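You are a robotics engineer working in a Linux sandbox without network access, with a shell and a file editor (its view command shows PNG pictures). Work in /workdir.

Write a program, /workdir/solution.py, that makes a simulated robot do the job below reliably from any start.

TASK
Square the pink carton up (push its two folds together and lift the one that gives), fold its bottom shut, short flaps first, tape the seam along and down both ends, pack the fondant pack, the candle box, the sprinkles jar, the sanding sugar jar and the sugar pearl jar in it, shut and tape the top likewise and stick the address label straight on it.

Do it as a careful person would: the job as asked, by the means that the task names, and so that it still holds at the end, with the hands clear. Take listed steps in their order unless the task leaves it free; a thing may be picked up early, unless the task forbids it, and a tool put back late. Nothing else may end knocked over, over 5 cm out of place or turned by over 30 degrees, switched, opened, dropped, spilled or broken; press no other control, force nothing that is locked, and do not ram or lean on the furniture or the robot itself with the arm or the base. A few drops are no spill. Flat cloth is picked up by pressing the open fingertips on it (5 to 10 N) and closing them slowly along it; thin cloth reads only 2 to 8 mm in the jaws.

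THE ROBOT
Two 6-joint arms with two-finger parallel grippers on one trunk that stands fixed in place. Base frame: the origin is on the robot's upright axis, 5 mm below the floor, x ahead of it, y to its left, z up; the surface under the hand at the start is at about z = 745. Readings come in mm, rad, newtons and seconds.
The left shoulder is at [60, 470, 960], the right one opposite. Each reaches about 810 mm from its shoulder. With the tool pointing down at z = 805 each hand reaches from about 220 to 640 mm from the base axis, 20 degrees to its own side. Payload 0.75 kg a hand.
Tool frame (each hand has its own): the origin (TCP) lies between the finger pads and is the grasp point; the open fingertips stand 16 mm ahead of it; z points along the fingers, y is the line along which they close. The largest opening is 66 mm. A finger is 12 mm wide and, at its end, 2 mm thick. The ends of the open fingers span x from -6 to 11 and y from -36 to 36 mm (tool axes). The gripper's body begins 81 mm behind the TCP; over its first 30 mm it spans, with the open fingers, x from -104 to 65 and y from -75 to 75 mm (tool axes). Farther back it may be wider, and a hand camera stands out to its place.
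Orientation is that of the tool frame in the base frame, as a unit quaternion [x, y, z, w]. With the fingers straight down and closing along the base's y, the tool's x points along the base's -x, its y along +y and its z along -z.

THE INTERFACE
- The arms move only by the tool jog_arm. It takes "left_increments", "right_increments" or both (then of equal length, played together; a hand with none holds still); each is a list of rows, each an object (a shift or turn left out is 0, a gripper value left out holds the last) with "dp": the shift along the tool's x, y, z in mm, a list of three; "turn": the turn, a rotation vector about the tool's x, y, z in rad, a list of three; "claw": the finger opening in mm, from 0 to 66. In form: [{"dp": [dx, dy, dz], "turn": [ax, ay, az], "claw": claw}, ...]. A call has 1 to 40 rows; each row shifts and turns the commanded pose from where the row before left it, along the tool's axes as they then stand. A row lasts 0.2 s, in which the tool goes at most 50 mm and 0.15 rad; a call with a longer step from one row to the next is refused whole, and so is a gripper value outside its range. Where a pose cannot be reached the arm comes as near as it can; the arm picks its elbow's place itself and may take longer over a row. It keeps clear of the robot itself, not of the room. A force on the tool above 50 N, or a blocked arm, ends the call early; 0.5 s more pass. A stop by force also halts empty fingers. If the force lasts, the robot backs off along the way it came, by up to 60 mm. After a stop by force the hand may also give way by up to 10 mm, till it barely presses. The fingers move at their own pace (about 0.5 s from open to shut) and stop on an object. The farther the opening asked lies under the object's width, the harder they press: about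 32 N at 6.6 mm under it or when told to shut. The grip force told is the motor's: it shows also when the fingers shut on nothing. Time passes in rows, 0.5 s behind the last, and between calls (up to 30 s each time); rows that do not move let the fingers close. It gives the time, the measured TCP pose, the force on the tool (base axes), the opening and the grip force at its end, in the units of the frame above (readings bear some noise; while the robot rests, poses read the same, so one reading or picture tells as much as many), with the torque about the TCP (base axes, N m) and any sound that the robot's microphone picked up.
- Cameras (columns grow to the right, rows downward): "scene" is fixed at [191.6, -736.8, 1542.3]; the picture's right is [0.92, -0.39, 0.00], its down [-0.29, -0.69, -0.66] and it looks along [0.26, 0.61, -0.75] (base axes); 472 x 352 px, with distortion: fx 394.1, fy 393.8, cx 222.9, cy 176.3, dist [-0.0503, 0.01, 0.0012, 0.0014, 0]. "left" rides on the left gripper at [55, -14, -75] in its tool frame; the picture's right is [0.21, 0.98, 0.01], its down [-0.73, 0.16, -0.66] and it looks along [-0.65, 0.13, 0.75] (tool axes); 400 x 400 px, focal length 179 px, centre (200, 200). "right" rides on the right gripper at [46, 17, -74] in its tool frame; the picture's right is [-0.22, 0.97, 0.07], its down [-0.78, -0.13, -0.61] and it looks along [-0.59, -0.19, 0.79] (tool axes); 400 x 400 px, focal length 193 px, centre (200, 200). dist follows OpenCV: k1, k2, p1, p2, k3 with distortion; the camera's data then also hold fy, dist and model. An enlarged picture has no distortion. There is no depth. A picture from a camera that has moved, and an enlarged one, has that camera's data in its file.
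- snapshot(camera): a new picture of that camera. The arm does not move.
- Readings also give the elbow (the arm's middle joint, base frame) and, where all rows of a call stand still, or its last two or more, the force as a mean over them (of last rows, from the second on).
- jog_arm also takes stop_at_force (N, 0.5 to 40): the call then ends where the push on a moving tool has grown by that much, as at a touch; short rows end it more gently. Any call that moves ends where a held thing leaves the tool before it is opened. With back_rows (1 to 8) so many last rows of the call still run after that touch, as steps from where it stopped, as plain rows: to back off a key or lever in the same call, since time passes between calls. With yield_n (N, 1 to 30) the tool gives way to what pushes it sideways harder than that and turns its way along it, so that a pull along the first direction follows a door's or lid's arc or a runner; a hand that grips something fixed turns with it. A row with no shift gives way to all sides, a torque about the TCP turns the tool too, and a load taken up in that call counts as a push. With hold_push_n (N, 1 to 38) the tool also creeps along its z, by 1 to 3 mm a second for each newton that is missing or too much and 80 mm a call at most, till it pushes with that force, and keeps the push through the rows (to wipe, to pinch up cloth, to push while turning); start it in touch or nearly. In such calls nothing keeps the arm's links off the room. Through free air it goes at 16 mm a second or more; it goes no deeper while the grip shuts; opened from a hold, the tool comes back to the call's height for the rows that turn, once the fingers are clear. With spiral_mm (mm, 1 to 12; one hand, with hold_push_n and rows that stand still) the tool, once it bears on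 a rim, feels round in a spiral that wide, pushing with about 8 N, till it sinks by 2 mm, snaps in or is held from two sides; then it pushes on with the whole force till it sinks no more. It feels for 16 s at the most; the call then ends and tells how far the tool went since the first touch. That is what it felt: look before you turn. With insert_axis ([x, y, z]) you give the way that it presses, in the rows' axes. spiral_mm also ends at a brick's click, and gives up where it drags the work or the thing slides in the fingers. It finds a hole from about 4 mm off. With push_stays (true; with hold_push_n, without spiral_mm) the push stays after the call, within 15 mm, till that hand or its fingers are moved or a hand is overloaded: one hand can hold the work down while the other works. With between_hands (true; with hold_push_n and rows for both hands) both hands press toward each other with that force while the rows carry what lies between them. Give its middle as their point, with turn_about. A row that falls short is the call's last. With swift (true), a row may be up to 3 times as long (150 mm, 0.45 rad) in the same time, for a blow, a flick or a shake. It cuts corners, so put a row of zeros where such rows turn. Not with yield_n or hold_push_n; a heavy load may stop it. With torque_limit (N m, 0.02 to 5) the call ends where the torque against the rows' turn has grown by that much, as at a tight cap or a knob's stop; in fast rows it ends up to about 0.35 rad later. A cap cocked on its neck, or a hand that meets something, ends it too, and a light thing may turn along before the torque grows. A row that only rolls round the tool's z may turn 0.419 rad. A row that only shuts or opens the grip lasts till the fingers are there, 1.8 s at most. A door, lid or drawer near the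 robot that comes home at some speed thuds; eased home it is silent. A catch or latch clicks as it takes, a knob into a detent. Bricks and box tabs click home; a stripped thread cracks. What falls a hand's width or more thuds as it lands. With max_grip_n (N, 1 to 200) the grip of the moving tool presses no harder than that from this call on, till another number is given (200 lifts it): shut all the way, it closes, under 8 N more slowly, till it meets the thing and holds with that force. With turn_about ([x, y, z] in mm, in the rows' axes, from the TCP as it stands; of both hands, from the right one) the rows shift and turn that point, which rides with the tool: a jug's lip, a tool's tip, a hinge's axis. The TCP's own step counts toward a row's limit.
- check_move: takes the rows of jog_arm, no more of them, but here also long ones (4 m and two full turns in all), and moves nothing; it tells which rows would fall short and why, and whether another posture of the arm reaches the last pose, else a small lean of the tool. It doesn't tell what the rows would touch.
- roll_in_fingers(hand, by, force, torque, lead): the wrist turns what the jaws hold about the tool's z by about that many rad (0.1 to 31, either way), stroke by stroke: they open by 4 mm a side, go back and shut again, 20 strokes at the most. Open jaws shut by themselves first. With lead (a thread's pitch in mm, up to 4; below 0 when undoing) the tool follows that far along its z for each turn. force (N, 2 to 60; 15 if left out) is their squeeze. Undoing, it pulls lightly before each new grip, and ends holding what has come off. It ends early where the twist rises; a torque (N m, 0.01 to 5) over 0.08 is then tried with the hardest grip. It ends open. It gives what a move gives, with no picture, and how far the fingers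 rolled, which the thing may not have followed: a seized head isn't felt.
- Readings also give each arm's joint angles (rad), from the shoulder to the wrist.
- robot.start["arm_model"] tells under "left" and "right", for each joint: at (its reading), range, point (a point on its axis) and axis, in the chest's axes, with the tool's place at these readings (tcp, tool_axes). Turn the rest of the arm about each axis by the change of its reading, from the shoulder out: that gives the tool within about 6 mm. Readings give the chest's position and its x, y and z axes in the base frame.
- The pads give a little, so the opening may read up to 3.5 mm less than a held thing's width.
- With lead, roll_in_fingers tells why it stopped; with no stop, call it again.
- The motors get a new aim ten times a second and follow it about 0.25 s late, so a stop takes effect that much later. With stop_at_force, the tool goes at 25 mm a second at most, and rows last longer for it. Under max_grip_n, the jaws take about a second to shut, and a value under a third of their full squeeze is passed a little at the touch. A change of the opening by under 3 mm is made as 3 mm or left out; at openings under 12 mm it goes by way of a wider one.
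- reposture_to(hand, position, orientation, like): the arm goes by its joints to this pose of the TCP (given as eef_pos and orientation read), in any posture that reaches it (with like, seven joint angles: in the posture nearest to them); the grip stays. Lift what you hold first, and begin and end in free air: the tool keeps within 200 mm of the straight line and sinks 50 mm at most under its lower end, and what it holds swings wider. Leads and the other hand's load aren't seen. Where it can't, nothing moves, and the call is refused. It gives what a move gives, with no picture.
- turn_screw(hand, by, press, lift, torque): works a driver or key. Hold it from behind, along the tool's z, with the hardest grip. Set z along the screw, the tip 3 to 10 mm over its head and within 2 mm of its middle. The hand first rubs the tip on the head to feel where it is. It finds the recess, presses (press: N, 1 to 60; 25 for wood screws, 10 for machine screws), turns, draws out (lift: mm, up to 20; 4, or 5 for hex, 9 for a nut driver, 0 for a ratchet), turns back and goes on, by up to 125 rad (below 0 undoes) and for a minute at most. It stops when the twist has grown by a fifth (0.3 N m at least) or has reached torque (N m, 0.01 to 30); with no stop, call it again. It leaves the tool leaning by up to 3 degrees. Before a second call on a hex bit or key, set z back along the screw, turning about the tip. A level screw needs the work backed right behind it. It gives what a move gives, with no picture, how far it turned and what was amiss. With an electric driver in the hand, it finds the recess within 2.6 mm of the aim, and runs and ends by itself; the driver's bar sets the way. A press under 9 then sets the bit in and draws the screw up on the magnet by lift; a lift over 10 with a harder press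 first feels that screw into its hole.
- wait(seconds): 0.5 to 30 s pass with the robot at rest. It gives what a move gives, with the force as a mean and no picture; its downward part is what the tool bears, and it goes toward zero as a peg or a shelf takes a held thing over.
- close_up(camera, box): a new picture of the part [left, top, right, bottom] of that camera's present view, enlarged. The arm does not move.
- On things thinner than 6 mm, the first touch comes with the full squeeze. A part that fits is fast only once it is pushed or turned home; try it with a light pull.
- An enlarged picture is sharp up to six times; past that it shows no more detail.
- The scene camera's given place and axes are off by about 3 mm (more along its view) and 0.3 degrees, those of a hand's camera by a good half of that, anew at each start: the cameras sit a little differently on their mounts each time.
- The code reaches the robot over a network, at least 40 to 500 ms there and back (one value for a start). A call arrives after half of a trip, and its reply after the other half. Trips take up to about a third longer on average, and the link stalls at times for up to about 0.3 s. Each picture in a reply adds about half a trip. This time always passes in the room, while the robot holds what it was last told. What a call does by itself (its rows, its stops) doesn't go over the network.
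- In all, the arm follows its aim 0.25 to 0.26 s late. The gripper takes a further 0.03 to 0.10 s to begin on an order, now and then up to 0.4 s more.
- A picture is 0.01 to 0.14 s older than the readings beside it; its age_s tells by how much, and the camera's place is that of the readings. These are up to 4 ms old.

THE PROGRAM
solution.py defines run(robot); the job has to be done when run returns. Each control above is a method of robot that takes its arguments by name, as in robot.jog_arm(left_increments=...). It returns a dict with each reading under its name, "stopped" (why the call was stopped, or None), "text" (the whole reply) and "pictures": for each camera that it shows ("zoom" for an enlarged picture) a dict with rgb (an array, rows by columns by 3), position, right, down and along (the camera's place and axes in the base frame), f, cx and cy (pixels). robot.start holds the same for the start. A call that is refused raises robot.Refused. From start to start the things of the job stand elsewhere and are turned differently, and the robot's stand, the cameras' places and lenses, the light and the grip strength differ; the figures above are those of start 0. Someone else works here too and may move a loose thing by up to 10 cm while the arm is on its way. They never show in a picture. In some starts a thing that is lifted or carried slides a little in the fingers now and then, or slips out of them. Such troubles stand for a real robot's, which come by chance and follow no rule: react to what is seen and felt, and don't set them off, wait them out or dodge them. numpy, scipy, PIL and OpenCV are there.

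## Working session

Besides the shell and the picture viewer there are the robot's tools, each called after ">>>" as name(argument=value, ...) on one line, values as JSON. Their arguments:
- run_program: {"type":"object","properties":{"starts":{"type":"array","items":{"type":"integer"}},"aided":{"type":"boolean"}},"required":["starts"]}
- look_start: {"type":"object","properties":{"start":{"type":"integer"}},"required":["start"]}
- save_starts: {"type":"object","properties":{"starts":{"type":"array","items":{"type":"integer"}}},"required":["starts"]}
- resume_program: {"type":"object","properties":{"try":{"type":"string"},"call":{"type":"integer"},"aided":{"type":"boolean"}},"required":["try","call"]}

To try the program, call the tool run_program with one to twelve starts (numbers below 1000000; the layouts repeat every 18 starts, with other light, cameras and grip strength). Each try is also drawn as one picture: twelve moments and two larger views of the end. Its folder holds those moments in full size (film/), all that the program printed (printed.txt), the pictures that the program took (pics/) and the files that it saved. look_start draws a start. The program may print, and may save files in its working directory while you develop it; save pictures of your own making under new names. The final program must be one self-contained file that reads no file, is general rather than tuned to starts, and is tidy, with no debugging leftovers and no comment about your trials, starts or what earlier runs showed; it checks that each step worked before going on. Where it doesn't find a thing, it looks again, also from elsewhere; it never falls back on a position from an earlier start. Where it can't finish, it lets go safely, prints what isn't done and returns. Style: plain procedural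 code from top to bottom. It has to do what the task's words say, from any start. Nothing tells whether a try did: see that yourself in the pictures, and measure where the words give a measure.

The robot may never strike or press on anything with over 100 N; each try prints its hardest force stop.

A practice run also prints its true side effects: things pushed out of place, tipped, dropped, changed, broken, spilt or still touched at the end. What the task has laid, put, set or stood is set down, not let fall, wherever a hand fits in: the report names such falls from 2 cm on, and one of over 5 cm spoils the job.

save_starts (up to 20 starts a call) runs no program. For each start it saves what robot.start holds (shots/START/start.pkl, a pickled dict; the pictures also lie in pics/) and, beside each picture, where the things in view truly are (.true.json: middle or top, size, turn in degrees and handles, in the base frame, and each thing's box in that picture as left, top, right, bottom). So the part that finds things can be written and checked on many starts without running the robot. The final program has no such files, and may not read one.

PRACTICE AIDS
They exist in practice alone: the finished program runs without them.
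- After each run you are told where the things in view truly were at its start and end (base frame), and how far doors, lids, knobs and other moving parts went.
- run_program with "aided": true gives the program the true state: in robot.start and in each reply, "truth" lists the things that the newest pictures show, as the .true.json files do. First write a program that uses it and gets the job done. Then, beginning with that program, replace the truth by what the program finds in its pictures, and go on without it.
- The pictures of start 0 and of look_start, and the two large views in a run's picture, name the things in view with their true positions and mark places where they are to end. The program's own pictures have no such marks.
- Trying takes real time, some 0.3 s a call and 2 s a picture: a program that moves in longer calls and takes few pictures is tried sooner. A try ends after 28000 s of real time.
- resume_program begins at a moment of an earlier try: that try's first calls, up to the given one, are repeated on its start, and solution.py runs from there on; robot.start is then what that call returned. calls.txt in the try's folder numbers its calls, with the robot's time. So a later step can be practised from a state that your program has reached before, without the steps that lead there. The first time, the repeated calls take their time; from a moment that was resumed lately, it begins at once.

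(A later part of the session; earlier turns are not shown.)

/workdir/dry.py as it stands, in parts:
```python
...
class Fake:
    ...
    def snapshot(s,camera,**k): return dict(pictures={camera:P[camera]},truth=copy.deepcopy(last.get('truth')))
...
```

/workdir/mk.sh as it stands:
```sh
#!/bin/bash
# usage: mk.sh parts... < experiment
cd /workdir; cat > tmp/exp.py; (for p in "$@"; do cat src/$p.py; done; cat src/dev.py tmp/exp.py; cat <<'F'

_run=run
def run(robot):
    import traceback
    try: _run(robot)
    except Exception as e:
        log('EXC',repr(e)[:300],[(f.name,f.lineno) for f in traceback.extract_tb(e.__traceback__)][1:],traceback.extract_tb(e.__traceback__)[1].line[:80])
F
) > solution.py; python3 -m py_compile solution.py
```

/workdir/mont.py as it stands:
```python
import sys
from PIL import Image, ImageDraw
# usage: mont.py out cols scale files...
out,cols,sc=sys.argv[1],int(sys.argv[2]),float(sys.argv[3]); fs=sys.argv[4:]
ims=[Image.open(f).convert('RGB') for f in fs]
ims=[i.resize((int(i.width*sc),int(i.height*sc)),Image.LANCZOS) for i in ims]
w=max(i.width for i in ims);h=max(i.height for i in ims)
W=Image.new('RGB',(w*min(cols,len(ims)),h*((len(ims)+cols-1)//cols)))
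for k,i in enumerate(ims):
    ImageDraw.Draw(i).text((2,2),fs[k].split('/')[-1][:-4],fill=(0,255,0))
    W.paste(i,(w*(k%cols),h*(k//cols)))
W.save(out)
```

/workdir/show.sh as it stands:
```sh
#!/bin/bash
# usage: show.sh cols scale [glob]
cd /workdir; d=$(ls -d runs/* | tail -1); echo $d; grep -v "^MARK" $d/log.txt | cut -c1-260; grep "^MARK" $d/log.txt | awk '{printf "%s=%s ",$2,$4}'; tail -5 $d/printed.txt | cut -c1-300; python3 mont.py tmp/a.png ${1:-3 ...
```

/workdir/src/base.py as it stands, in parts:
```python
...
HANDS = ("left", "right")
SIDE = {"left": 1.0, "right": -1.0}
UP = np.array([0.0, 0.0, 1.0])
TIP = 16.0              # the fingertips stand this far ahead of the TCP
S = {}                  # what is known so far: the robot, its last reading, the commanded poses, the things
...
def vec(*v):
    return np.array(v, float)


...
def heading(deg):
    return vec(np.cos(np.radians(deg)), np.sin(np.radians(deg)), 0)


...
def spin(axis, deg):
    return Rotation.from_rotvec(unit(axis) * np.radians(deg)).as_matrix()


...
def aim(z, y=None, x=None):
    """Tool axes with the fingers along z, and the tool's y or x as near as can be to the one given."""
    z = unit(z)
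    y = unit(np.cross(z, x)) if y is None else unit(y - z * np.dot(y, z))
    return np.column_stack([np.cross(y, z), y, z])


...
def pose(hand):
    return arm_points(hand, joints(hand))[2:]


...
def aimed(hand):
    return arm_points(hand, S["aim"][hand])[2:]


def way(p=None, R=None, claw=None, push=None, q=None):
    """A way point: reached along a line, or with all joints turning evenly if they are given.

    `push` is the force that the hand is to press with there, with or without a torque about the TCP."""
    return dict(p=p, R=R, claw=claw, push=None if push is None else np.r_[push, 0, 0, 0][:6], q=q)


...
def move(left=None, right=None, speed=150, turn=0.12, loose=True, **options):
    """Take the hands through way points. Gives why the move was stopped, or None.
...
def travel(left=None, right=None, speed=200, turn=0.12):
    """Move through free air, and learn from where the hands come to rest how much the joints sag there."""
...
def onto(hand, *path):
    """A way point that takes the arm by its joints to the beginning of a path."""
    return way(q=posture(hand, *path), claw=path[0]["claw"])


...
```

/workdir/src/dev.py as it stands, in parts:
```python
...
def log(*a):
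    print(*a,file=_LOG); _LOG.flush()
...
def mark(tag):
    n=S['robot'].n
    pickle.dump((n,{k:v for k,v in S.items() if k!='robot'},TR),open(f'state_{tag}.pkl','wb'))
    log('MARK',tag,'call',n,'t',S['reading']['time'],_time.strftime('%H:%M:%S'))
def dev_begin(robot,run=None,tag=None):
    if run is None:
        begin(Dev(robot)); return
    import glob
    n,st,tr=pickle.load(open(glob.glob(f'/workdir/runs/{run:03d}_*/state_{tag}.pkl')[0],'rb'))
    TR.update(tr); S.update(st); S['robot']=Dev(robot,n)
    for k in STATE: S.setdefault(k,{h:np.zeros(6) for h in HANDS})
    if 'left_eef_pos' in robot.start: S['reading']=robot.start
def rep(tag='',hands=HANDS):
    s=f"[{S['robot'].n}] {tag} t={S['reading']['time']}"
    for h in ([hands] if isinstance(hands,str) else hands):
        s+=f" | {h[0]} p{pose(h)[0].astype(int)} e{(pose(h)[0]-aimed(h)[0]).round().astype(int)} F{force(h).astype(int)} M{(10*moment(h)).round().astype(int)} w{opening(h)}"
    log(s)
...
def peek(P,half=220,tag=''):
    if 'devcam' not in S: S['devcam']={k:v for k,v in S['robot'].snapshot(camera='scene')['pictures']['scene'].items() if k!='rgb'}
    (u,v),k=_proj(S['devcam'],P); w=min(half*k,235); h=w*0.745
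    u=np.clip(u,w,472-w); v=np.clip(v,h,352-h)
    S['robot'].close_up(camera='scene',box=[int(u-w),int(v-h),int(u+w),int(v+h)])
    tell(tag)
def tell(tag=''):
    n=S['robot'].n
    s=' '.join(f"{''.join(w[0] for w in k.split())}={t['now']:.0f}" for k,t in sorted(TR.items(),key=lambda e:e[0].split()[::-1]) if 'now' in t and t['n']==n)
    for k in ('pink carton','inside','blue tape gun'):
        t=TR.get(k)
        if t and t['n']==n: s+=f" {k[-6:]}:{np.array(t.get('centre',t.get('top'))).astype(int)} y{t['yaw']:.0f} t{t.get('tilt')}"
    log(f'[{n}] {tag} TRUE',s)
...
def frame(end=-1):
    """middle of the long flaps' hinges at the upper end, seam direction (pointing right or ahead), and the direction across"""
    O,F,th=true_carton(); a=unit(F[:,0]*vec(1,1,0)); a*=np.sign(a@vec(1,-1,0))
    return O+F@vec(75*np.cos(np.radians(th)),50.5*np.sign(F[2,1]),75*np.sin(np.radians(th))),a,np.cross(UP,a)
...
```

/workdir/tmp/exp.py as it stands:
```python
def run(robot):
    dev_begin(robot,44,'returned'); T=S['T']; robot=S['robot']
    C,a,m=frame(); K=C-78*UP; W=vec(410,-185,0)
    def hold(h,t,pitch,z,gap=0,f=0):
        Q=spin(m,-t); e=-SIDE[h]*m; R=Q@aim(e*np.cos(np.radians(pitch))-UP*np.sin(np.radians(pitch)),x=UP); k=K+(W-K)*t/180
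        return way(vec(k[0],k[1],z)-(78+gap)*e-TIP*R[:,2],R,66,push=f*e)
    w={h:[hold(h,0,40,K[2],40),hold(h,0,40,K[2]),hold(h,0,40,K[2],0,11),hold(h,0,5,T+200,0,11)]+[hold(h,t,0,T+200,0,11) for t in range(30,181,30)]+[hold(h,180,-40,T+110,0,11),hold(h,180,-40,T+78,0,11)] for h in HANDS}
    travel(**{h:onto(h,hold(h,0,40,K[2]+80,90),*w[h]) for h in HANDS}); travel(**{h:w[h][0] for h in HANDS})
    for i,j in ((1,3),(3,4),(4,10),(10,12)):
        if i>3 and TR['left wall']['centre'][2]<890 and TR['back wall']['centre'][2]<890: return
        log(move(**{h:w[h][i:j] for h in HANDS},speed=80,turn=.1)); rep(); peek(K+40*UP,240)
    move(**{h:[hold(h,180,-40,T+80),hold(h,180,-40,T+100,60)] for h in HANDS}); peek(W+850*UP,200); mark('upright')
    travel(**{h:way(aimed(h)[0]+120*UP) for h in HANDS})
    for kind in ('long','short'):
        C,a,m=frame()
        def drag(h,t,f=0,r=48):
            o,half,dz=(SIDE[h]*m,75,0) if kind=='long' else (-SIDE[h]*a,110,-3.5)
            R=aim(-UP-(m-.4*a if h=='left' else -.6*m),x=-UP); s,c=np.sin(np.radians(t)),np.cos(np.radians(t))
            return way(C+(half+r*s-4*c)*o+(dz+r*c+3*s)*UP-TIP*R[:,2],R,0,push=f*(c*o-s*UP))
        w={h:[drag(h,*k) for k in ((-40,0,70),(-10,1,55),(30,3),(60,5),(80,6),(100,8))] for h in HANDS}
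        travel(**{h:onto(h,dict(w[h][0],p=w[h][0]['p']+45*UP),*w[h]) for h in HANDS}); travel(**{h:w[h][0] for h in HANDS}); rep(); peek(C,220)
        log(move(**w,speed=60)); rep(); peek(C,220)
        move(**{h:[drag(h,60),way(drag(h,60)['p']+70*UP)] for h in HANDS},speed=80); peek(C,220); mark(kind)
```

View /workdir/tmp/a.png

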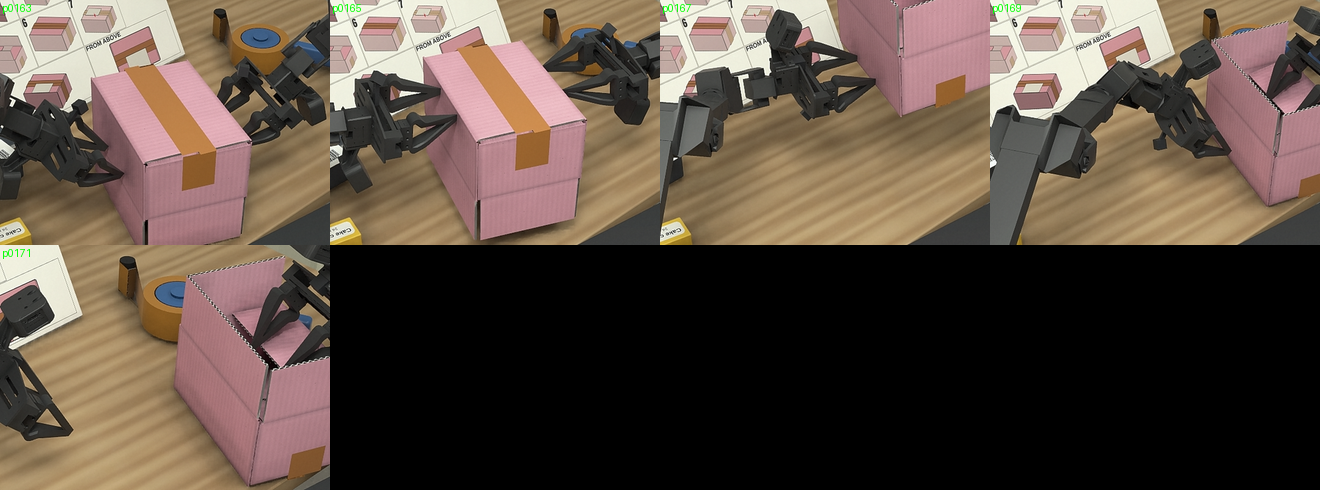

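```bash
cd /workdir; cp tmp/exp.py tmp/flip_splay.py; ./mk.sh base <<'E'
def run(robot):
    dev_begin(robot,44,'returned'); T=S['T']; robot=S['robot']
    C,a,m=frame(); K=C-70*UP
    def hold(h,pitch,z,gap=0,f=11):
        e=-SIDE[h]*m; R=aim(e*np.cos(np.radians(pitch))-UP*np.sin(np.radians(pitch)),x=UP)
        return way(K+z*UP-(78+gap)*e-TIP*R[:,2],R,66,push=f*e)
    travel(**{h:onto(h,hold(h,40,80,90,0)) for h in HANDS}); travel(**{h:hold(h,40,0,40,0) for h in HANDS})
    move(**{h:[hold(h,40,0,0,0),hold(h,40,0)] for h in HANDS},speed=80)
    for pitch,z in ((40,20),(40,40),(30,40),(20,40),(5,40),(40,40)):
        move(**{h:hold(h,pitch,z) for h in HANDS},speed=80,turn=.1); rep((pitch,z)); peek(K+40*UP,240)
E
python3 dry.py 44 159
```

```text
dry ok
```

>>> resume_program(try="044_start6", call=159, aided=true)

```text
start 6: the program ran to its end; ended at 292 s after 15 calls; force stops 0; side effects: order carton is still touched; order carton back is still touched; picture: runs/049_start6/film.png
truly, at the start (base frame, mm): pink carton middle [432.0, -75.0, 740.0], turned -91.0 degrees; fondant pack middle [306.0, 216.0, 754.0], turned 5.0 degrees; pink carton inside top [387.0, -74.0, 817.0], turned -91.0 degrees; candle box middle [445.0, 245.0, 751.0], turned 86.0 degrees; sprinkles jar middle [333.0, 128.0, 772.0], turned -109.0 degrees; sanding sugar jar middle [458.0, 92.0, 772.0], turned 113.0 degrees; sugar pearl jar middle [368.0, 320.0, 772.0], turned 46.0 degrees; address label middle [582.0, 206.0, 813.0], turned -80.0 degrees; pink carton left bottom flap middle [348.0, -38.0, 747.0], turned to 0.0 degrees (shut 90.0, open 0.0); pink carton front bottom flap middle [343.0, -73.0, 740.0], turned to 0.0 degrees (shut 90.0, open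 0.0); pink carton back bottom flap middle [339.0, -223.0, 749.0], turned to 0.0 degrees (shut 90.0, open 0.0); pink carton left wall middle [433.0, -40.0, 747.0], turned to 2.0 degrees (shut 90.0, open 0.0); pink carton back wall middle [428.0, -225.0, 749.0], turned to 178.0 degrees (shut 90.0, open 0.0); pink carton left top flap middle [518.0, -42.0, 747.0], turned to 0.0 degrees (shut 90.0, open 0.0); pink carton front top flap middle [521.0, -78.0, 740.0], turned to 0.0 degrees (shut 90.0, open 0.0); label feeder middle [608.0, 210.0, 776.0], turned -80.0 degrees
truly, at the end (base frame, mm): pink carton middle [377.0, -87.0, 867.0], turned -13.0 degrees; fondant pack middle [306.0, 216.0, 754.0], turned 5.0 degrees; pink carton inside top [394.0, -12.0, 911.0], turned -13.0 degrees; candle box middle [445.0, 245.0, 751.0], turned 86.0 degrees; sprinkles jar middle [292.0, 340.0, 772.0], turned -108.0 degrees; sugar pearl jar middle [368.0, 320.0, 772.0], turned 46.0 degrees; address label middle [582.0, 206.0, 813.0], turned -80.0 degrees; pink carton back wall middle [417.0, 61.0, 865.0], turned to 92.6 degrees (shut 90.0, open 0.0); pink carton front bottom flap middle [386.0, -49.0, 917.0], turned to 90.2 degrees (shut 90.0, open 0.0); pink carton back bottom flap middle [409.0, 25.0, 916.0], turned to 90.2 degrees (shut 90.0, open 0.0); pink carton left bottom flap middle [325.0, 2.0, 913.0], turned to 89.9 degrees (shut 90.0, open 0.0); pink carton back top flap middle [417.0, 60.0, 776.0], turned to -0.0 degrees (shut 90.0, open 0.0); pink carton front top flap middle [377.0, -88.0, 779.0], turned to 0.7 degrees (shut 90.0, open 0.0); pink carton left wall middle [288.0, 11.0, 866.0], turned to 87.4 degrees (shut 90.0, open 0.0); pink carton right wall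 middle [506.0, -37.0, 866.0], turned to 87.4 degrees (shut 90.0, open 0.0); pink carton left top flap middle [288.0, 10.0, 781.0], turned to -0.1 degrees (shut 90.0, open 0.0)
truly, parts that move: pink carton left bottom flap turns from 90 (shut) to 0 (open) degrees: 0 at the start, 0 to 89.9 on the way, 89.9 at the end; pink carton front bottom flap turns from 90 (shut) to 0 (open) degrees: 0 at the start, 0 to 90.2 on the way, 90.2 at the end; pink carton back bottom flap turns from 90 (shut) to 0 (open) degrees: 0 at the start, 0 to 90.2 on the way, 90.2 at the end; pink carton left wall turns from 90 (shut) to 0 (open) degrees: 2 at the start, 2 to 87.4 on the way, 87.4 at the end; pink carton back wall turns from 90 (shut) to 0 (open) degrees: 178 at the start, 92.6 to 178 on the way, 92.6 at the end; pink carton left top flap turns from 90 (shut) to 0 (open) degrees: 0 at the start, -0.1 to 0 on the way, -0.1 at the end; pink carton front top flap turns from 90 (shut) to 0 (open) degrees: 0 at the start, 0 to 0.7 on the way, 0.7 at the end; pink carton right wall turns from 90 (shut) to 0 (open) degrees: 87.4 at the start, 87.4 to 87.4 on the way, 87.4 at the end
```

```bash
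cd /workdir; ./show.sh 4 0.7 | sed 's/.bf=90 //g'
```

```text
runs/049_start6
[163] (40, 20) t=282.6 | l p[418  80 867] e[ 3  6 -9] F[ 2 19 -6] M[-1 -2  3] w65.9 | r p[ 372 -104  872] e[-3 -3 -3] F[ -3 -16  -6] M[0 0 0] w65.9
[164]  TRUE btf=-0 ftf=0 ltf=-0 bw=93 lw=87 rw=87 carton:[376 -87 867] y-13 t91 inside:[393 -11 910] y-13 tNone
[165] (40, 40) t=284.2 | l p[418  80 888] e[ 2  6 -7] F[ 6 16 -6] M[-1  0  2] w65.9 | r p[ 372 -104  894] e[-3 -3 -1] F[ -4 -17  -5] M[-1 -1 -3] w65.9
[166]  TRUE btf=-0 ftf=0 ltf=-0 bw=93 lw=87 rw=87 carton:[376 -87 869] y-13 t91 inside:[393 -11 911] y-13 tNone
[167] (30, 40) t=285.8 | l p[414  78 887] e[-2  3 -6] F[ 5 13  3] M[ 2 -1  5] w65.9 | r p[ 370 -107  891] e[-4 -4 -2] F[ -1 -14   4] M[-2 -1 -4] w65.9
[168]  TRUE btf=-0 ftf=0 ltf=-0 bw=93 lw=87 rw=87 carton:[375 -89 865] y-13 t90 inside:[392 -14 910] y-13 tNone
[169] (20, 40) t=287.2 | l p[414  78 886] e[-2  1 -5] F[ 4 15  4] M[2 0 5] w65.9 | r p[ 370 -108  888] e[-4 -4 -2] F[  0 -13   4] M[-1  1 -4] w65.9
[170]  TRUE btf=-0 ftf=0 ltf=-0 bw=93 lw=87 rw=87 carton:[375 -90 865] y-13 t90 inside:[392 -15 909] y-13 tNone
[171] (5, 40) t=288.9 | l p[415  75 883] e[-1 -2 -3] F[-6 19  4] M[1 1 4] w65.9 | r p[ 371 -109  883] e[-3 -4 -3] F[ -9 -18   6] M[ 1  0 -5] w65.9
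[172]  TRUE btf=-0 ftf=0 ltf=-0 bw=93 lw=87 rw=87 carton:[376 -91 865] y-13 t89 inside:[393 -16 911] y-13 tNone
[173] (40, 40) t=291.5 | l p[419  80 889] e[ 3  6 -7] F[ 4 17 -5] M[-2  1 -1] w65.9 | r p[ 373 -104  895] e[-2 -3  0] F[ -2 -18  -4] M[0 1 2] w65.9
[174]  TRUE btf=-0 ftf=1 ltf=-0 bw=93 lw=87 rw=87 carton:[377 -87 867] y-13 t91 inside:[394 -12 911] y-13 tNone
```

```bash
cd /workdir; ./mk.sh base <<'E'
def run(robot):
    dev_begin(robot,44,'returned'); T=S['T']; robot=S['robot']
    C,a,m=frame(); K=C-60*UP
    def hold(h,pitch,x,z,gap=0,f=11):
        e=-SIDE[h]*m; R=aim(e*np.cos(np.radians(pitch))-UP*np.sin(np.radians(pitch)),x=UP*x if x else a)
        return way(K+z*UP-(78+gap)*e-TIP*R[:,2],R,66 if x else 0,push=f*e)
    travel(**{h:onto(h,hold(h,30,1,80,90,0)) for h in HANDS})
    for pitch,x in ((32,1),(24,1),(16,1),(40,0),(25,0),(10,0),(20,-1),(30,-1),(40,-1),(50,-1)):
        travel(**{h:hold(h,pitch,x,0,20,0) for h in HANDS})
        move(**{h:[hold(h,pitch,x,0,0,0),hold(h,pitch,x,0),hold(h,pitch,x,0),hold(h,pitch,x,25)] for h in HANDS},speed=60,turn=.1); peek(K+40*UP,240); log('RES',pitch,x,frame()[0]-C,[int(pose(h)[0][2]-aimed(h)[0][2]) for h in HANDS],np.linalg.norm(pose('left')[0]-pose('right')[0]).round())
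        move(**{h:[hold(h,pitch,x,0),hold(h,pitch,x,0,0,0),hold(h,pitch,x,0,20,0)] for h in HANDS},speed=60)
E
python3 dry.py 44 159
```

```text
EXC Failed('the left arm does not reach [421.  97. 859.]') [('run', 454), ('travel', 291), ('move', 261), ('plan_rows', 216), ('<genexpr>', 216), ('leg', 184)] travel(**{h:hold(h,pitch,x,0,20,0) for h in HANDS})
```

```bash
cd /workdir; sed -e "s/travel(\*\*{h:hold(h,pitch,x,0,20,0) for/travel(**{h:onto(h,hold(h,pitch,x,0,25,0)) for/" -e "s/if x else a)/if x else -a)/" tmp/exp.py > tmp/e2.py; ./mk.sh base < tmp/e2.py;  python3 dry.py 44 159
```

```text
dry ok
```

>>> resume_program(try="044_start6", call=159, aided=true)

```text
start 6: the program ran to its end; ended at 346 s after 41 calls; force stops 0; side effects: the hand isn't clear of order carton; picture: runs/050_start6/film.png
truly, at the start (base frame, mm): pink carton middle [432.0, -75.0, 740.0], turned -91.0 degrees; fondant pack middle [306.0, 216.0, 754.0], turned 5.0 degrees; pink carton inside top [387.0, -74.0, 817.0], turned -91.0 degrees; candle box middle [445.0, 245.0, 751.0], turned 86.0 degrees; sprinkles jar middle [333.0, 128.0, 772.0], turned -109.0 degrees; sanding sugar jar middle [458.0, 92.0, 772.0], turned 113.0 degrees; sugar pearl jar middle [368.0, 320.0, 772.0], turned 46.0 degrees; address label middle [582.0, 206.0, 813.0], turned -80.0 degrees; pink carton left bottom flap middle [348.0, -38.0, 747.0], turned to 0.0 degrees (shut 90.0, open 0.0); pink carton front bottom flap middle [343.0, -73.0, 740.0], turned to 0.0 degrees (shut 90.0, open 0.0); pink carton back bottom flap middle [339.0, -223.0, 749.0], turned to 0.0 degrees (shut 90.0, open 0.0); pink carton left wall middle [433.0, -40.0, 747.0], turned to 2.0 degrees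 (shut 90.0, open 0.0); pink carton back wall middle [428.0, -225.0, 749.0], turned to 178.0 degrees (shut 90.0, open 0.0); pink carton left top flap middle [518.0, -42.0, 747.0], turned to 0.0 degrees (shut 90.0, open 0.0); pink carton front top flap middle [521.0, -78.0, 740.0], turned to 0.0 degrees (shut 90.0, open 0.0); label feeder middle [608.0, 210.0, 776.0], turned -80.0 degrees
truly, at the end (base frame, mm): pink carton middle [371.0, -89.0, 865.0], turned -13.0 degrees; fondant pack middle [306.0, 216.0, 754.0], turned 5.0 degrees; pink carton inside top [389.0, -14.0, 909.0], turned -13.0 degrees; candle box middle [445.0, 245.0, 751.0], turned 86.0 degrees; sprinkles jar middle [292.0, 340.0, 772.0], turned -108.0 degrees; sanding sugar jar middle [462.0, 351.0, 772.0], turned 113.0 degrees; sugar pearl jar middle [368.0, 320.0, 772.0], turned 46.0 degrees; address label middle [582.0, 206.0, 813.0], turned -80.0 degrees; pink carton back wall middle [413.0, 59.0, 865.0], turned to 92.6 degrees (shut 90.0, open 0.0); pink carton front bottom flap middle [380.0, -52.0, 915.0], turned to 90.1 degrees (shut 90.0, open 0.0); pink carton back bottom flap middle [404.0, 22.0, 915.0], turned to 90.1 degrees (shut 90.0, open 0.0); pink carton back top flap middle [413.0, 59.0, 776.0], turned to 0.3 degrees (shut 90.0, open 0.0); pink carton front top flap middle [371.0, -89.0, 776.0], turned to 0.2 degrees (shut 90.0, open 0.0); pink carton left bottom flap middle [320.0, 1.0, 912.0], turned to 89.8 degrees (shut 90.0, open 0.0); pink carton left wall middle [283.0, 11.0, 865.0], turned to 87.4 degrees (shut 90.0, open 0.0); pink carton right wall middle [501.0, -40.0, 865.0], turned to 87.4 degrees (shut 90.0, open 0.0)
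truly, parts that move: pink carton left bottom flap turns from 90 (shut) to 0 (open) degrees: 0 at the start, 0 to 89.9 on the way, 89.8 at the end; pink carton front bottom flap turns from 90 (shut) to 0 (open) degrees: 0 at the start, 0 to 90.2 on the way, 90.1 at the end; pink carton back bottom flap turns from 90 (shut) to 0 (open) degrees: 0 at the start, 0 to 90.2 on the way, 90.1 at the end; pink carton left wall turns from 90 (shut) to 0 (open) degrees: 2 at the start, 2 to 87.4 on the way, 87.4 at the end; pink carton back wall turns from 90 (shut) to 0 (open) degrees: 178 at the start, 92.6 to 178 on the way, 92.6 at the end; pink carton left top flap turns from 90 (shut) to 0 (open) degrees: 0 at the start, -0.1 to 0 on the way, -0.1 at the end; pink carton front top flap turns from 90 (shut) to 0 (open) degrees: 0 at the start, 0 to 0.5 on the way, 0.2 at the end; pink carton right wall turns from 90 (shut) to 0 (open) degrees: 87.4 at the start, 87.4 to 87.4 on the way, 87.4 at the end
```

```bash
cd /workdir; ./show.sh 4 0.7 | grep -v TRUE
```

```text
runs/050_start6
RES 32 1 [0.  0.7 0.3] [-7, -2] 192.0
RES 24 1 [0.3 2.  0.1] [-1, 0] 192.0
RES 16 1 [ 0.5  2.2 20.3] [-5, 0] 191.0
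RES 40 0 [-0.1  0.6 21.4] [-7, -1] 180.0
RES 25 0 [-4.7  3.5 26. ] [-2, 2] 184.0
RES 10 0 [-6.   4.8 18.7] [-9, 0] 188.0
RES 20 -1 [-2.7  1.8 -0. ] [0, 0] 187.0
RES 30 -1 [-2.4  2.2 -0. ] [-3, 0] 185.0
RES 40 -1 [-3.1  0.7 -0. ] [-5, -4] 182.0
RES 50 -1 [-3.   0.7 -0. ] [-6, -4] 179.0
```

```bash
cd /workdir; python3 - <<'E' > tmp/e2.py
s=open('/workdir/tmp/flip_splay.py').read()
i=s.index("    C,a,m=frame(); K="); j=s.index("    travel(**{h:way(aimed(h)[0]+120*UP)")
print(s[:i]+'''    C,a,m=frame(); K=C-66*UP; W=vec(410,-185,0)
    def hold(h,t,tilt,z,gap=0,f=0):
        pitch=tilt*(45 if h=='left' else 8)
        Q=spin(m,-t); e=-SIDE[h]*m; R=Q@aim(e*np.cos(np.radians(pitch))-UP*np.sin(np.radians(pitch)),x=a if h=='left' else UP); k=K+(W-K)*t/180
        return way(vec(k[0],k[1],z)-(78+gap)*e-TIP*R[:,2],R,0 if h=='left' else 66,push=f*e)
    w={h:[hold(h,0,1,K[2],40),hold(h,0,1,K[2]),hold(h,0,1,K[2],0,10),hold(h,0,0,T+200,0,10)]+[hold(h,t,0,T+200,0,10) for t in range(30,181,30)]+[hold(h,180,-1,T+110,0,10),hold(h,180,-1,T+66,0,10)] for h in HANDS}
    travel(**{h:onto(h,hold(h,0,1,K[2]+80,70),*w[h]) for h in HANDS}); travel(**{h:w[h][0] for h in HANDS})
    for i,j in ((1,4),(4,10),(10,12)):
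        log(move(**{h:w[h][i:j] for h in HANDS},speed=80,turn=.1)); rep(); peek((K+W+K[2]*UP)/2,280)
    move(**{h:[hold(h,180,-1,T+70),hold(h,180,-1,T+90,60)] for h in HANDS}); peek(W+850*UP,200); mark('upright')
'''+s[j:])
E
./mk.sh base < tmp/e2.py;  python3 dry.py 44 159
```

```text
dry ok
```

>>> resume_program(try="044_start6", call=159, aided=true)

```text
start 6: the program ran to its end; ended at 322 s after 25 calls; force stops 0; side effects: none; picture: runs/051_start6/film.png
truly, at the start (base frame, mm): pink carton middle [432.0, -75.0, 740.0], turned -91.0 degrees; fondant pack middle [306.0, 216.0, 754.0], turned 5.0 degrees; pink carton inside top [387.0, -74.0, 817.0], turned -91.0 degrees; candle box middle [445.0, 245.0, 751.0], turned 86.0 degrees; sprinkles jar middle [333.0, 128.0, 772.0], turned -109.0 degrees; sanding sugar jar middle [458.0, 92.0, 772.0], turned 113.0 degrees; sugar pearl jar middle [368.0, 320.0, 772.0], turned 46.0 degrees; address label middle [582.0, 206.0, 813.0], turned -80.0 degrees; pink carton left bottom flap middle [348.0, -38.0, 747.0], turned to 0.0 degrees (shut 90.0, open 0.0); pink carton front bottom flap middle [343.0, -73.0, 740.0], turned to 0.0 degrees (shut 90.0, open 0.0); pink carton back bottom flap middle [339.0, -223.0, 749.0], turned to 0.0 degrees (shut 90.0, open 0.0); pink carton left wall middle [433.0, -40.0, 747.0], turned to 2.0 degrees (shut 90.0, open 0.0); pink carton back wall middle [428.0, -225.0, 749.0], turned to 178.0 degrees (shut 90.0, open 0.0); pink carton left top flap middle [518.0, -42.0, 747.0], turned to 0.0 degrees (shut 90.0, open 0.0); pink carton front top flap middle [521.0, -78.0, 740.0], turned to 0.0 degrees (shut 90.0, open 0.0); label feeder middle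 [608.0, 210.0, 776.0], turned -80.0 degrees
truly, at the end (base frame, mm): pink carton middle [384.0, -250.0, 791.0], turned 170.0 degrees; fondant pack middle [306.0, 216.0, 754.0], turned 5.0 degrees; pink carton inside top [397.0, -175.0, 746.0], turned 170.0 degrees; candle box middle [445.0, 245.0, 751.0], turned 86.0 degrees; sprinkles jar middle [292.0, 340.0, 772.0], turned -108.0 degrees; sanding sugar jar middle [462.0, 351.0, 772.0], turned 113.0 degrees; sugar pearl jar middle [368.0, 320.0, 772.0], turned 46.0 degrees; address label middle [582.0, 206.0, 813.0], turned -80.0 degrees; pink carton left top flap middle [536.0, -196.0, 858.0], turned to -57.4 degrees (shut 90.0, open 0.0); pink carton right top flap middle [250.0, -151.0, 856.0], turned to -61.5 degrees (shut 90.0, open 0.0); pink carton right wall middle [284.0, -155.0, 791.0], turned to 87.4 degrees (shut 90.0, open 0.0); pink carton left wall middle [504.0, -193.0, 791.0], turned to 87.4 degrees (shut 90.0, open 0.0); pink carton back top flap middle [409.0, -68.0, 864.0], turned to -53.3 degrees (shut 90.0, open 0.0); pink carton front top flap middle [379.0, -280.0, 865.0], turned to -52.7 degrees (shut 90.0, open 0.0); pink carton right bottom flap middle [322.0, -160.0, 744.0], turned to 89.8 degrees (shut 90.0, open 0.0); pink carton back wall middle [404.0, -98.0, 791.0], turned to 92.6 degrees (shut 90.0, open 0.0)
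truly, parts that move: pink carton left bottom flap turns from 90 (shut) to 0 (open) degrees: 0 at the start, 0 to 89.9 on the way, 89.8 at the end; pink carton front bottom flap turns from 90 (shut) to 0 (open) degrees: 0 at the start, 0 to 90.2 on the way, 90.1 at the end; pink carton back bottom flap turns from 90 (shut) to 0 (open) degrees: 0 at the start, 0 to 90.2 on the way, 90.1 at the end; pink carton left wall turns from 90 (shut) to 0 (open) degrees: 2 at the start, 2 to 87.4 on the way, 87.4 at the end; pink carton back wall turns from 90 (shut) to 0 (open) degrees: 178 at the start, 92.6 to 178 on the way, 92.6 at the end; pink carton left top flap turns from 90 (shut) to 0 (open) degrees: 0 at the start, -112 to 0 on the way, -57.4 at the end; pink carton front top flap turns from 90 (shut) to 0 (open) degrees: 0 at the start, -103.5 to 0.7 on the way, -52.7 at the end; pink carton right wall turns from 90 (shut) to 0 (open) degrees: 87.4 at the start, 87.4 to 87.4 on the way, 87.4 at the end
```

```bash
cd /workdir; ./show.sh 4 0.7 | sed 's/.bf=90 //g'
```

```text
runs/051_start6
None
[162]  t=285.5 | l p[415  74 935] e[-1 -3 -4] F[ 5 13  3] M[2 0 2] w0.0 | r p[ 373 -107  938] e[-1 -3  0] F[  2 -11  -8] M[ 3 -1 -2] w65.9
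[163]  TRUE btf=-0 ftf=0 ltf=-0 bw=93 lw=87 rw=87 carton:[375 -91 953] y-12 t91 inside:[392 -15 996] y-12 tNone
None
[164]  t=293.8 | l p[434 -93 932] e[ 3  0 -7] F[-10  26   3] M[-1  1 -1] w0.0 | r p[ 391 -279  940] e[ 3 -3  2] F[ -2 -10  -2] M[-1  2 -6] w65.9
[165]  TRUE btf=-0 ftf=0 ltf=-0 bw=93 lw=87 rw=87 carton:[ 396 -261  936] y167 t93 inside:[ 413 -189  887] y167 tNone
None
[166]  t=297.0 | l p[435 -92 808] e[ 5  6 -7] F[ 0 16  6] M[3 0 0] w0.0 | r p[ 387 -273  809] e[-2  3  2] F[ -7 -14   6] M[-2 -3 -2] w65.9
[167]  TRUE btf=0 ftf=0 ltf=-0 rtf=0 bw=93 lw=87 rw=87 carton:[ 392 -254  803] y168 t92
[169]  TRUE btf=0 ftf=0 ltf=-0 rtf=0 bw=93 lw=87 rw=87 carton:[ 387 -254  791] y168 t90
[172]  t=305.4 | l p[ 402 -138  902] e[0 0 0] F[ 3 -4  4] M[1 1 0] w0.0 | r p[ 391 -212  904] e[0 0 0] F[0 0 4] M[0 1 0] w0.0
[173]  TRUE btf=0 ftf=1 ltf=-0 rtf=0 bw=93 lw=87 rw=87 carton:[ 390 -242  791] y167 t90
None
[174]  t=309.3 | l p[420 -46 842] e[-4  0 -4] F[ 3 -4  8] M[ 0  1 -1] w0.0 | r p[ 368 -304  846] e[-3  2 -3] F[2 1 8] M[1 2 0] w0.0
[175]  TRUE btf=-104 ftf=-104 ltf=-0 rtf=0 bw=93 lw=87 rw=87 carton:[ 385 -253  791] y168 t90
[177]  TRUE btf=-53 ftf=-53 ltf=-0 rtf=0 bw=93 lw=87 rw=87 carton:[ 390 -254  791] y169 t90
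[179]  t=314.9 | l p[ 337 -151  897] e[0 0 0] F[ 1 -3  3] M[ 1  1 -1] w0.0 | r p[ 458 -198  898] e[0 0 0] F[0 0 3] M[0 1 0] w0.0
[180]  TRUE btf=-53 ftf=-53 ltf=-0 rtf=0 bw=93 lw=87 rw=87 carton:[ 390 -254  791] y169 t90
None
[181]  t=318.8 | l p[ 250 -132  834] e[ 6  3 -9] F[ 1 -1  6] M[ 1  1 -1] w0.0 | r p[ 547 -214  833] e[ -7   2 -13] F[0 0 6] M[ 0  0 -1] w0.0
[182]  TRUE btf=-53 ftf=-53 ltf=-112 rtf=-119 bw=93 lw=87 rw=87 carton:[ 380 -247  791] y170 t90
[184]  TRUE btf=-53 ftf=-53 ltf=-57 rtf=-62 bw=93 lw=87 rw=87 carton:[ 384 -250  791] y170 t90 inside:[ 397 -175  746] y170 tNone
upright=169 long=177 short=184 
```

View /workdir/tmp/a.png

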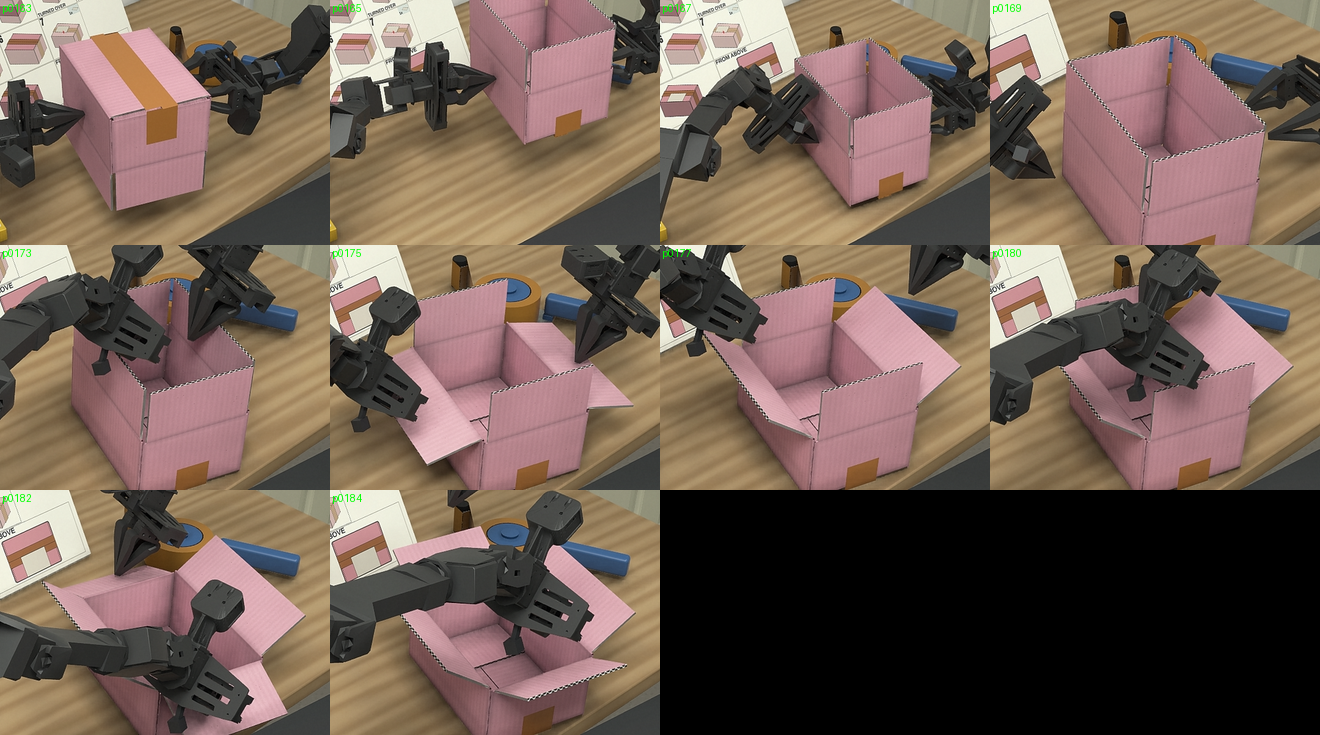

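```bash
cd /workdir; cp tmp/exp.py tmp/flip_splay.py; ./mk.sh base <<'E'
def run(robot):
    dev_begin(robot,51,'short'); T=S['T']; robot=S['robot']
    C,a,m=frame(); X=vec(325,40,0)
    park={'right':way(vec(380,-200,1000),aim(-UP,x=-m),66),'left':way(vec(330,260,1000),aim(-UP,x=m),66)}
    travel(**{h:onto(h,park[h]) for h in HANDS})
    for P,yaw,hgt,wid,grip,(s,d,z) in (((306,216),5,31,45,5,(-42,0,0)),((445,245),86,25,43,6,(-42,0,31)),((462,351),0,67,44,15,(60,-36,0)),((292,340),0,67,44,15,(60,36,0)),((368,320),0,67,44,15,(16,0,0))):
        C,a,m=frame(); g=hgt-(6 if hgt>50 else 2)
        p=vec(*P,T+g); x=heading(yaw); x*=np.sign(x@(vec(60,470,0)-p)); R=aim(-UP,x=x)
        travel(left=[onto('left',way(p+130*UP,R,66),way(p,R)),way(p+40*UP)]); move(left=way(p),speed=80)
        move(left=[way(claw=0)]+[way()]*5,max_grip_n=grip); rep('grip','left'); x=X+(T+g)*UP
        travel(left=[way(p+90*UP),onto('left',way(x+90*UP,aim(-UP,x=m))),way(x+25*UP)]); move(left=way(x-2*UP),speed=60); rep('relay','left')
        move(left=[way(claw=66),way(),way(x+90*UP),onto('left',park['left'])]); R=aim(-UP,x=-m)
        travel(right=[onto('right',way(x+(190-g)*UP-60*m,R,66)),way(x+40*UP)]); move(right=way(x),speed=80)
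        move(right=[way(claw=0)]+[way()]*5,max_grip_n=grip); rep('grip','right')
        q=C+s*a+d*m; q[2]=T+6+z+g
        if s==16: R=aim(-UP,x=-a)
        travel(right=[way(x+80*UP),way(x+175*UP-70*m),way(q+(170-z)*UP,R),way(q+(85-z)*UP)])
        move(right=way(q),speed=60); rep('put','right'); peek(C,200)
        move(right=[way(claw=wid+8),way(),way(q+(190-z)*UP)],speed=100,max_grip_n=200); mark(f'c{robot.n}')
    robot.snapshot(camera='right'); tell(); mark('packed'); C,a,m=frame()
    def erect(h,t,f=0,r=55):
        o=SIDE[h]*m; R=aim(-o-.45*UP,x=-UP); s,c=np.sin(np.radians(t)),np.cos(np.radians(t))
        return way(C+(78+r*s+2*c)*o+(r*c-3*s)*UP-TIP*R[:,2],R,50,push=-f*o)
    w={h:[erect(h,*k) for k in ((75,0,100),(55,1),(25,3),(0,4),(-20,5))] for h in HANDS}
    travel(**{h:[onto(h,dict(w[h][0],p=w[h][0]['p']+90*UP),*w[h]),w[h][0]] for h in HANDS}); move(**w,speed=60,max_grip_n=200); rep(); peek(C,200)
    move(**{h:[erect(h,20),way(erect(h,30)['p']+90*UP)] for h in HANDS}); peek(C,200); mark('erect')
E
python3 dry.py 51 184
```

```text
dry ok
```

>>> resume_program(try="051_start6", call=184, aided=true)

```text
start 6: the program ran to its end; ended at 511 s after 72 calls; force stops 0; side effects: none; picture: runs/052_start6/film.png
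truly, at the start (base frame, mm): pink carton middle [432.0, -75.0, 740.0], turned -91.0 degrees; fondant pack middle [306.0, 216.0, 754.0], turned 5.0 degrees; pink carton inside top [387.0, -74.0, 817.0], turned -91.0 degrees; candle box middle [445.0, 245.0, 751.0], turned 86.0 degrees; sprinkles jar middle [333.0, 128.0, 772.0], turned -109.0 degrees; sanding sugar jar middle [458.0, 92.0, 772.0], turned 113.0 degrees; sugar pearl jar middle [368.0, 320.0, 772.0], turned 46.0 degrees; address label middle [582.0, 206.0, 813.0], turned -80.0 degrees; pink carton left bottom flap middle [348.0, -38.0, 747.0], turned to 0.0 degrees (shut 90.0, open 0.0); pink carton front bottom flap middle [343.0, -73.0, 740.0], turned to 0.0 degrees (shut 90.0, open 0.0); pink carton back bottom flap middle [339.0, -223.0, 749.0], turned to 0.0 degrees (shut 90.0, open 0.0); pink carton left wall middle [433.0, -40.0, 747.0], turned to 2.0 degrees (shut 90.0, open 0.0); pink carton back wall middle [428.0, -225.0, 749.0], turned to 178.0 degrees (shut 90.0, open 0.0); pink carton left top flap middle [518.0, -42.0, 747.0], turned to 0.0 degrees (shut 90.0, open 0.0); pink carton front top flap middle [521.0, -78.0, 740.0], turned to 0.0 degrees (shut 90.0, open 0.0); label feeder middle [608.0, 210.0, 776.0], turned -80.0 degrees
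truly, at the end (base frame, mm): pink carton middle [409.0, -264.0, 791.0], turned -180.0 degrees; candle box middle [361.0, -180.0, 789.0], turned 89.0 degrees; sanding sugar jar middle [463.0, -215.0, 779.0], turned 22.0 degrees; address label middle [582.0, 206.0, 813.0], turned -80.0 degrees; pink carton back top flap middle [403.0, -114.0, 879.0], turned to 4.2 degrees (shut 90.0, open 0.0); pink carton front top flap middle [409.0, -260.0, 879.0], turned to 6.2 degrees (shut 90.0, open 0.0); pink carton back wall middle [403.0, -111.0, 791.0], turned to 92.6 degrees (shut 90.0, open 0.0); pink carton left top flap middle [550.0, -186.0, 858.0], turned to -57.2 degrees (shut 90.0, open 0.0); pink carton right top flap middle [261.0, -190.0, 856.0], turned to -61.3 degrees (shut 90.0, open 0.0); pink carton left wall middle [518.0, -187.0, 791.0], turned to 87.4 degrees (shut 90.0, open 0.0); pink carton right wall middle [294.0, -188.0, 791.0], turned to 87.4 degrees (shut 90.0, open 0.0); pink carton back bottom flap middle [403.0, -149.0, 740.0], turned to 90.1 degrees (shut 90.0, open 0.0); pink carton front bottom flap middle [409.0, -226.0, 740.0], turned to 90.1 degrees (shut 90.0, open 0.0); pink carton left bottom flap middle [480.0, -189.0, 744.0], turned to 89.8 degrees (shut 90.0, open 0.0); blue tape gun middle [597.0, -419.0, 767.0], turned 31.0 degrees; label feeder middle [608.0, 210.0, 776.0], turned -80.0 degrees
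truly, parts that move: pink carton left bottom flap turns from 90 (shut) to 0 (open) degrees: 0 at the start, 0 to 89.9 on the way, 89.8 at the end; pink carton front bottom flap turns from 90 (shut) to 0 (open) degrees: 0 at the start, 0 to 90.2 on the way, 90.1 at the end; pink carton back bottom flap turns from 90 (shut) to 0 (open) degrees: 0 at the start, 0 to 90.2 on the way, 90.1 at the end; pink carton left wall turns from 90 (shut) to 0 (open) degrees: 2 at the start, 2 to 87.4 on the way, 87.4 at the end; pink carton back wall turns from 90 (shut) to 0 (open) degrees: 178 at the start, 92.6 to 178 on the way, 92.6 at the end; pink carton left top flap turns from 90 (shut) to 0 (open) degrees: 0 at the start, -112 to 0 on the way, -57.2 at the end; pink carton front top flap turns from 90 (shut) to 0 (open) degrees: 0 at the start, -52.7 to 26.9 on the way, 6.2 at the end; pink carton right wall turns from 90 (shut) to 0 (open) degrees: 87.4 at the start, 87.4 to 87.4 on the way, 87.4 at the end
```

```bash
cd /workdir; ./show.sh 4 0.7 | sed 's/.bf=90 //g' | cut -c1-150
```

```text
runs/052_start6
[188] grip t=334.0 | l p[310 213 769] e[ 4 -3  2] F[-3  5  1] M[-1  0  0] w45.1
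[190] relay t=340.1 | l p[328  37 768] e[ 4 -3  2] F[-5 11  5] M[ 1  1 -1] w45.2
[194] grip t=351.5 | r p[324  32 764] e[ 0 -7 -4] F[ -8 -14   1] M[ 0 -2  0] w45.2
[196] put t=357.1 | r p[ 350 -164  775] e[-2  2  2] F[1 0 3] M[0 0 1] w45.2
[197]  TRUE btf=-55 ftf=-52 rtf=-61 bw=93 lw=87 rw=87 carton:[ 387 -268  791] y177 t90 inside:[ 391 -191  746] y177 tNone
[201] grip t=367.8 | l p[444 244 761] e[-1 -1 -1] F[0 0 3] M[ 0 -1  1] w42.1
[203] relay t=372.5 | l p[327  39 760] e[2 0 0] F[0 0 6] M[-2  1 -1] w42.1
[207] grip t=384.1 | r p[322  34 752] e[-3 -5 -9] F[-1  0  2] M[-1 -1 -1] w42.1
[209] put t=389.3 | r p[ 341 -186  799] e[-4  2  0] F[1 0 3] M[0 1 1] w42.1
[210]  TRUE btf=-49 ftf=-52 rtf=-61 bw=93 lw=87 rw=87 carton:[ 388 -268  791] y178 t90 inside:[ 390 -191  746] y178 tNone
[214] grip t=401.1 | l p[461 350 799] e[ 0 -1 -1] F[ 1 -1  4] M[1 0 1] w43.1
[216] relay t=407.1 | l p[325  38 798] e[ 1 -2  0] F[ 0 -1  6] M[1 2 1] w43.1
[220] grip t=417.9 | r p[323  34 793] e[-2 -6 -7] F[ -6 -15   1] M[2 0 0] w42.8
[222] put t=423.8 | r p[ 441 -225  805] e[-4  4  0] F[1 0 4] M[-1  1  1] w42.8
[223]  TRUE btf=-49 ftf=-52 ltf=-57 bw=93 lw=87 carton:[ 388 -268  791] y178 t90 inside:[ 390 -191  746] y178 tNone
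[227] grip t=436.1 | l p[292 338 799] e[ 0 -2 -1] F[-2  1  3] M[-2 -2  0] w43.3
[229] relay t=441.9 | l p[328  42 796] e[ 3  3 -1] F[0 1 4] M[ 1  1 -1] w43.3
[233] grip t=453.3 | r p[324  35 792] e[-1 -5 -8] F[-2 -4  1] M[ 0  1 -1] w40.5
[235] put t=459.0 | r p[ 445 -156  804] e[-3  1 -1] F[3 0 3] M[-1  0  2] w40.5
[236]  TRUE btf=-49 ftf=-52 ltf=-57 bw=93 lw=87 carton:[ 388 -268  791] y178 t90 inside:[ 390 -191  746] y178 tNone
[240] grip t=470.9 | l p[365 320 800] e[-2  0  0] F[ 1 -2  1] M[0 0 0] w43.0
[242] relay t=476.9 | l p[326  40 798] e[1 0 0] F[1 0 4] M[ 1  2 -1] w43.0
[246] grip t=488.0 | r p[323  32 790] e[ -1  -7 -10] F[ 5 13  4] M[-3  3  0] w42.6
[248] put t=495.4 | r p[ 398 -189  804] e[-4  2 -1] F[1 0 3] M[0 1 0] w42.4
[249]  TRUE btf=-49 ftf=-52 rtf=-61 bw=93 lw=87 rw=87 carton:[ 409 -265  791] y180 t90
[251]  TRUE btf=-49 ftf=-52 ltf=-57 rtf=-61 bw=93 lw=87 rw=87 carton:[ 409 -265  791] y180 t90
[253]  t=508.4 | l p[ 394 -122  902] e[-11  -9   2] F[-9 14  2] M[ 0  0 -1] w51.2 | r p[ 398 -254  903] e[-7 10  3] F[-6 -3  2] M[ 0 -1  2] w49.3
[254]  TRUE btf=24 ftf=27 ltf=-57 rtf=-61 bw=93 lw=87 rw=87 carton:[ 410 -264  791] y-180 t90
[256]  TRUE btf=4 ftf=6 ltf=-57 rtf=-61 bw=93 lw=87 rw=87 carton:[ 409 -264  791] y-180 t90
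c198=198 c211=211 c224=224 c237=237 c250=250 packed=251 erect=256 
```

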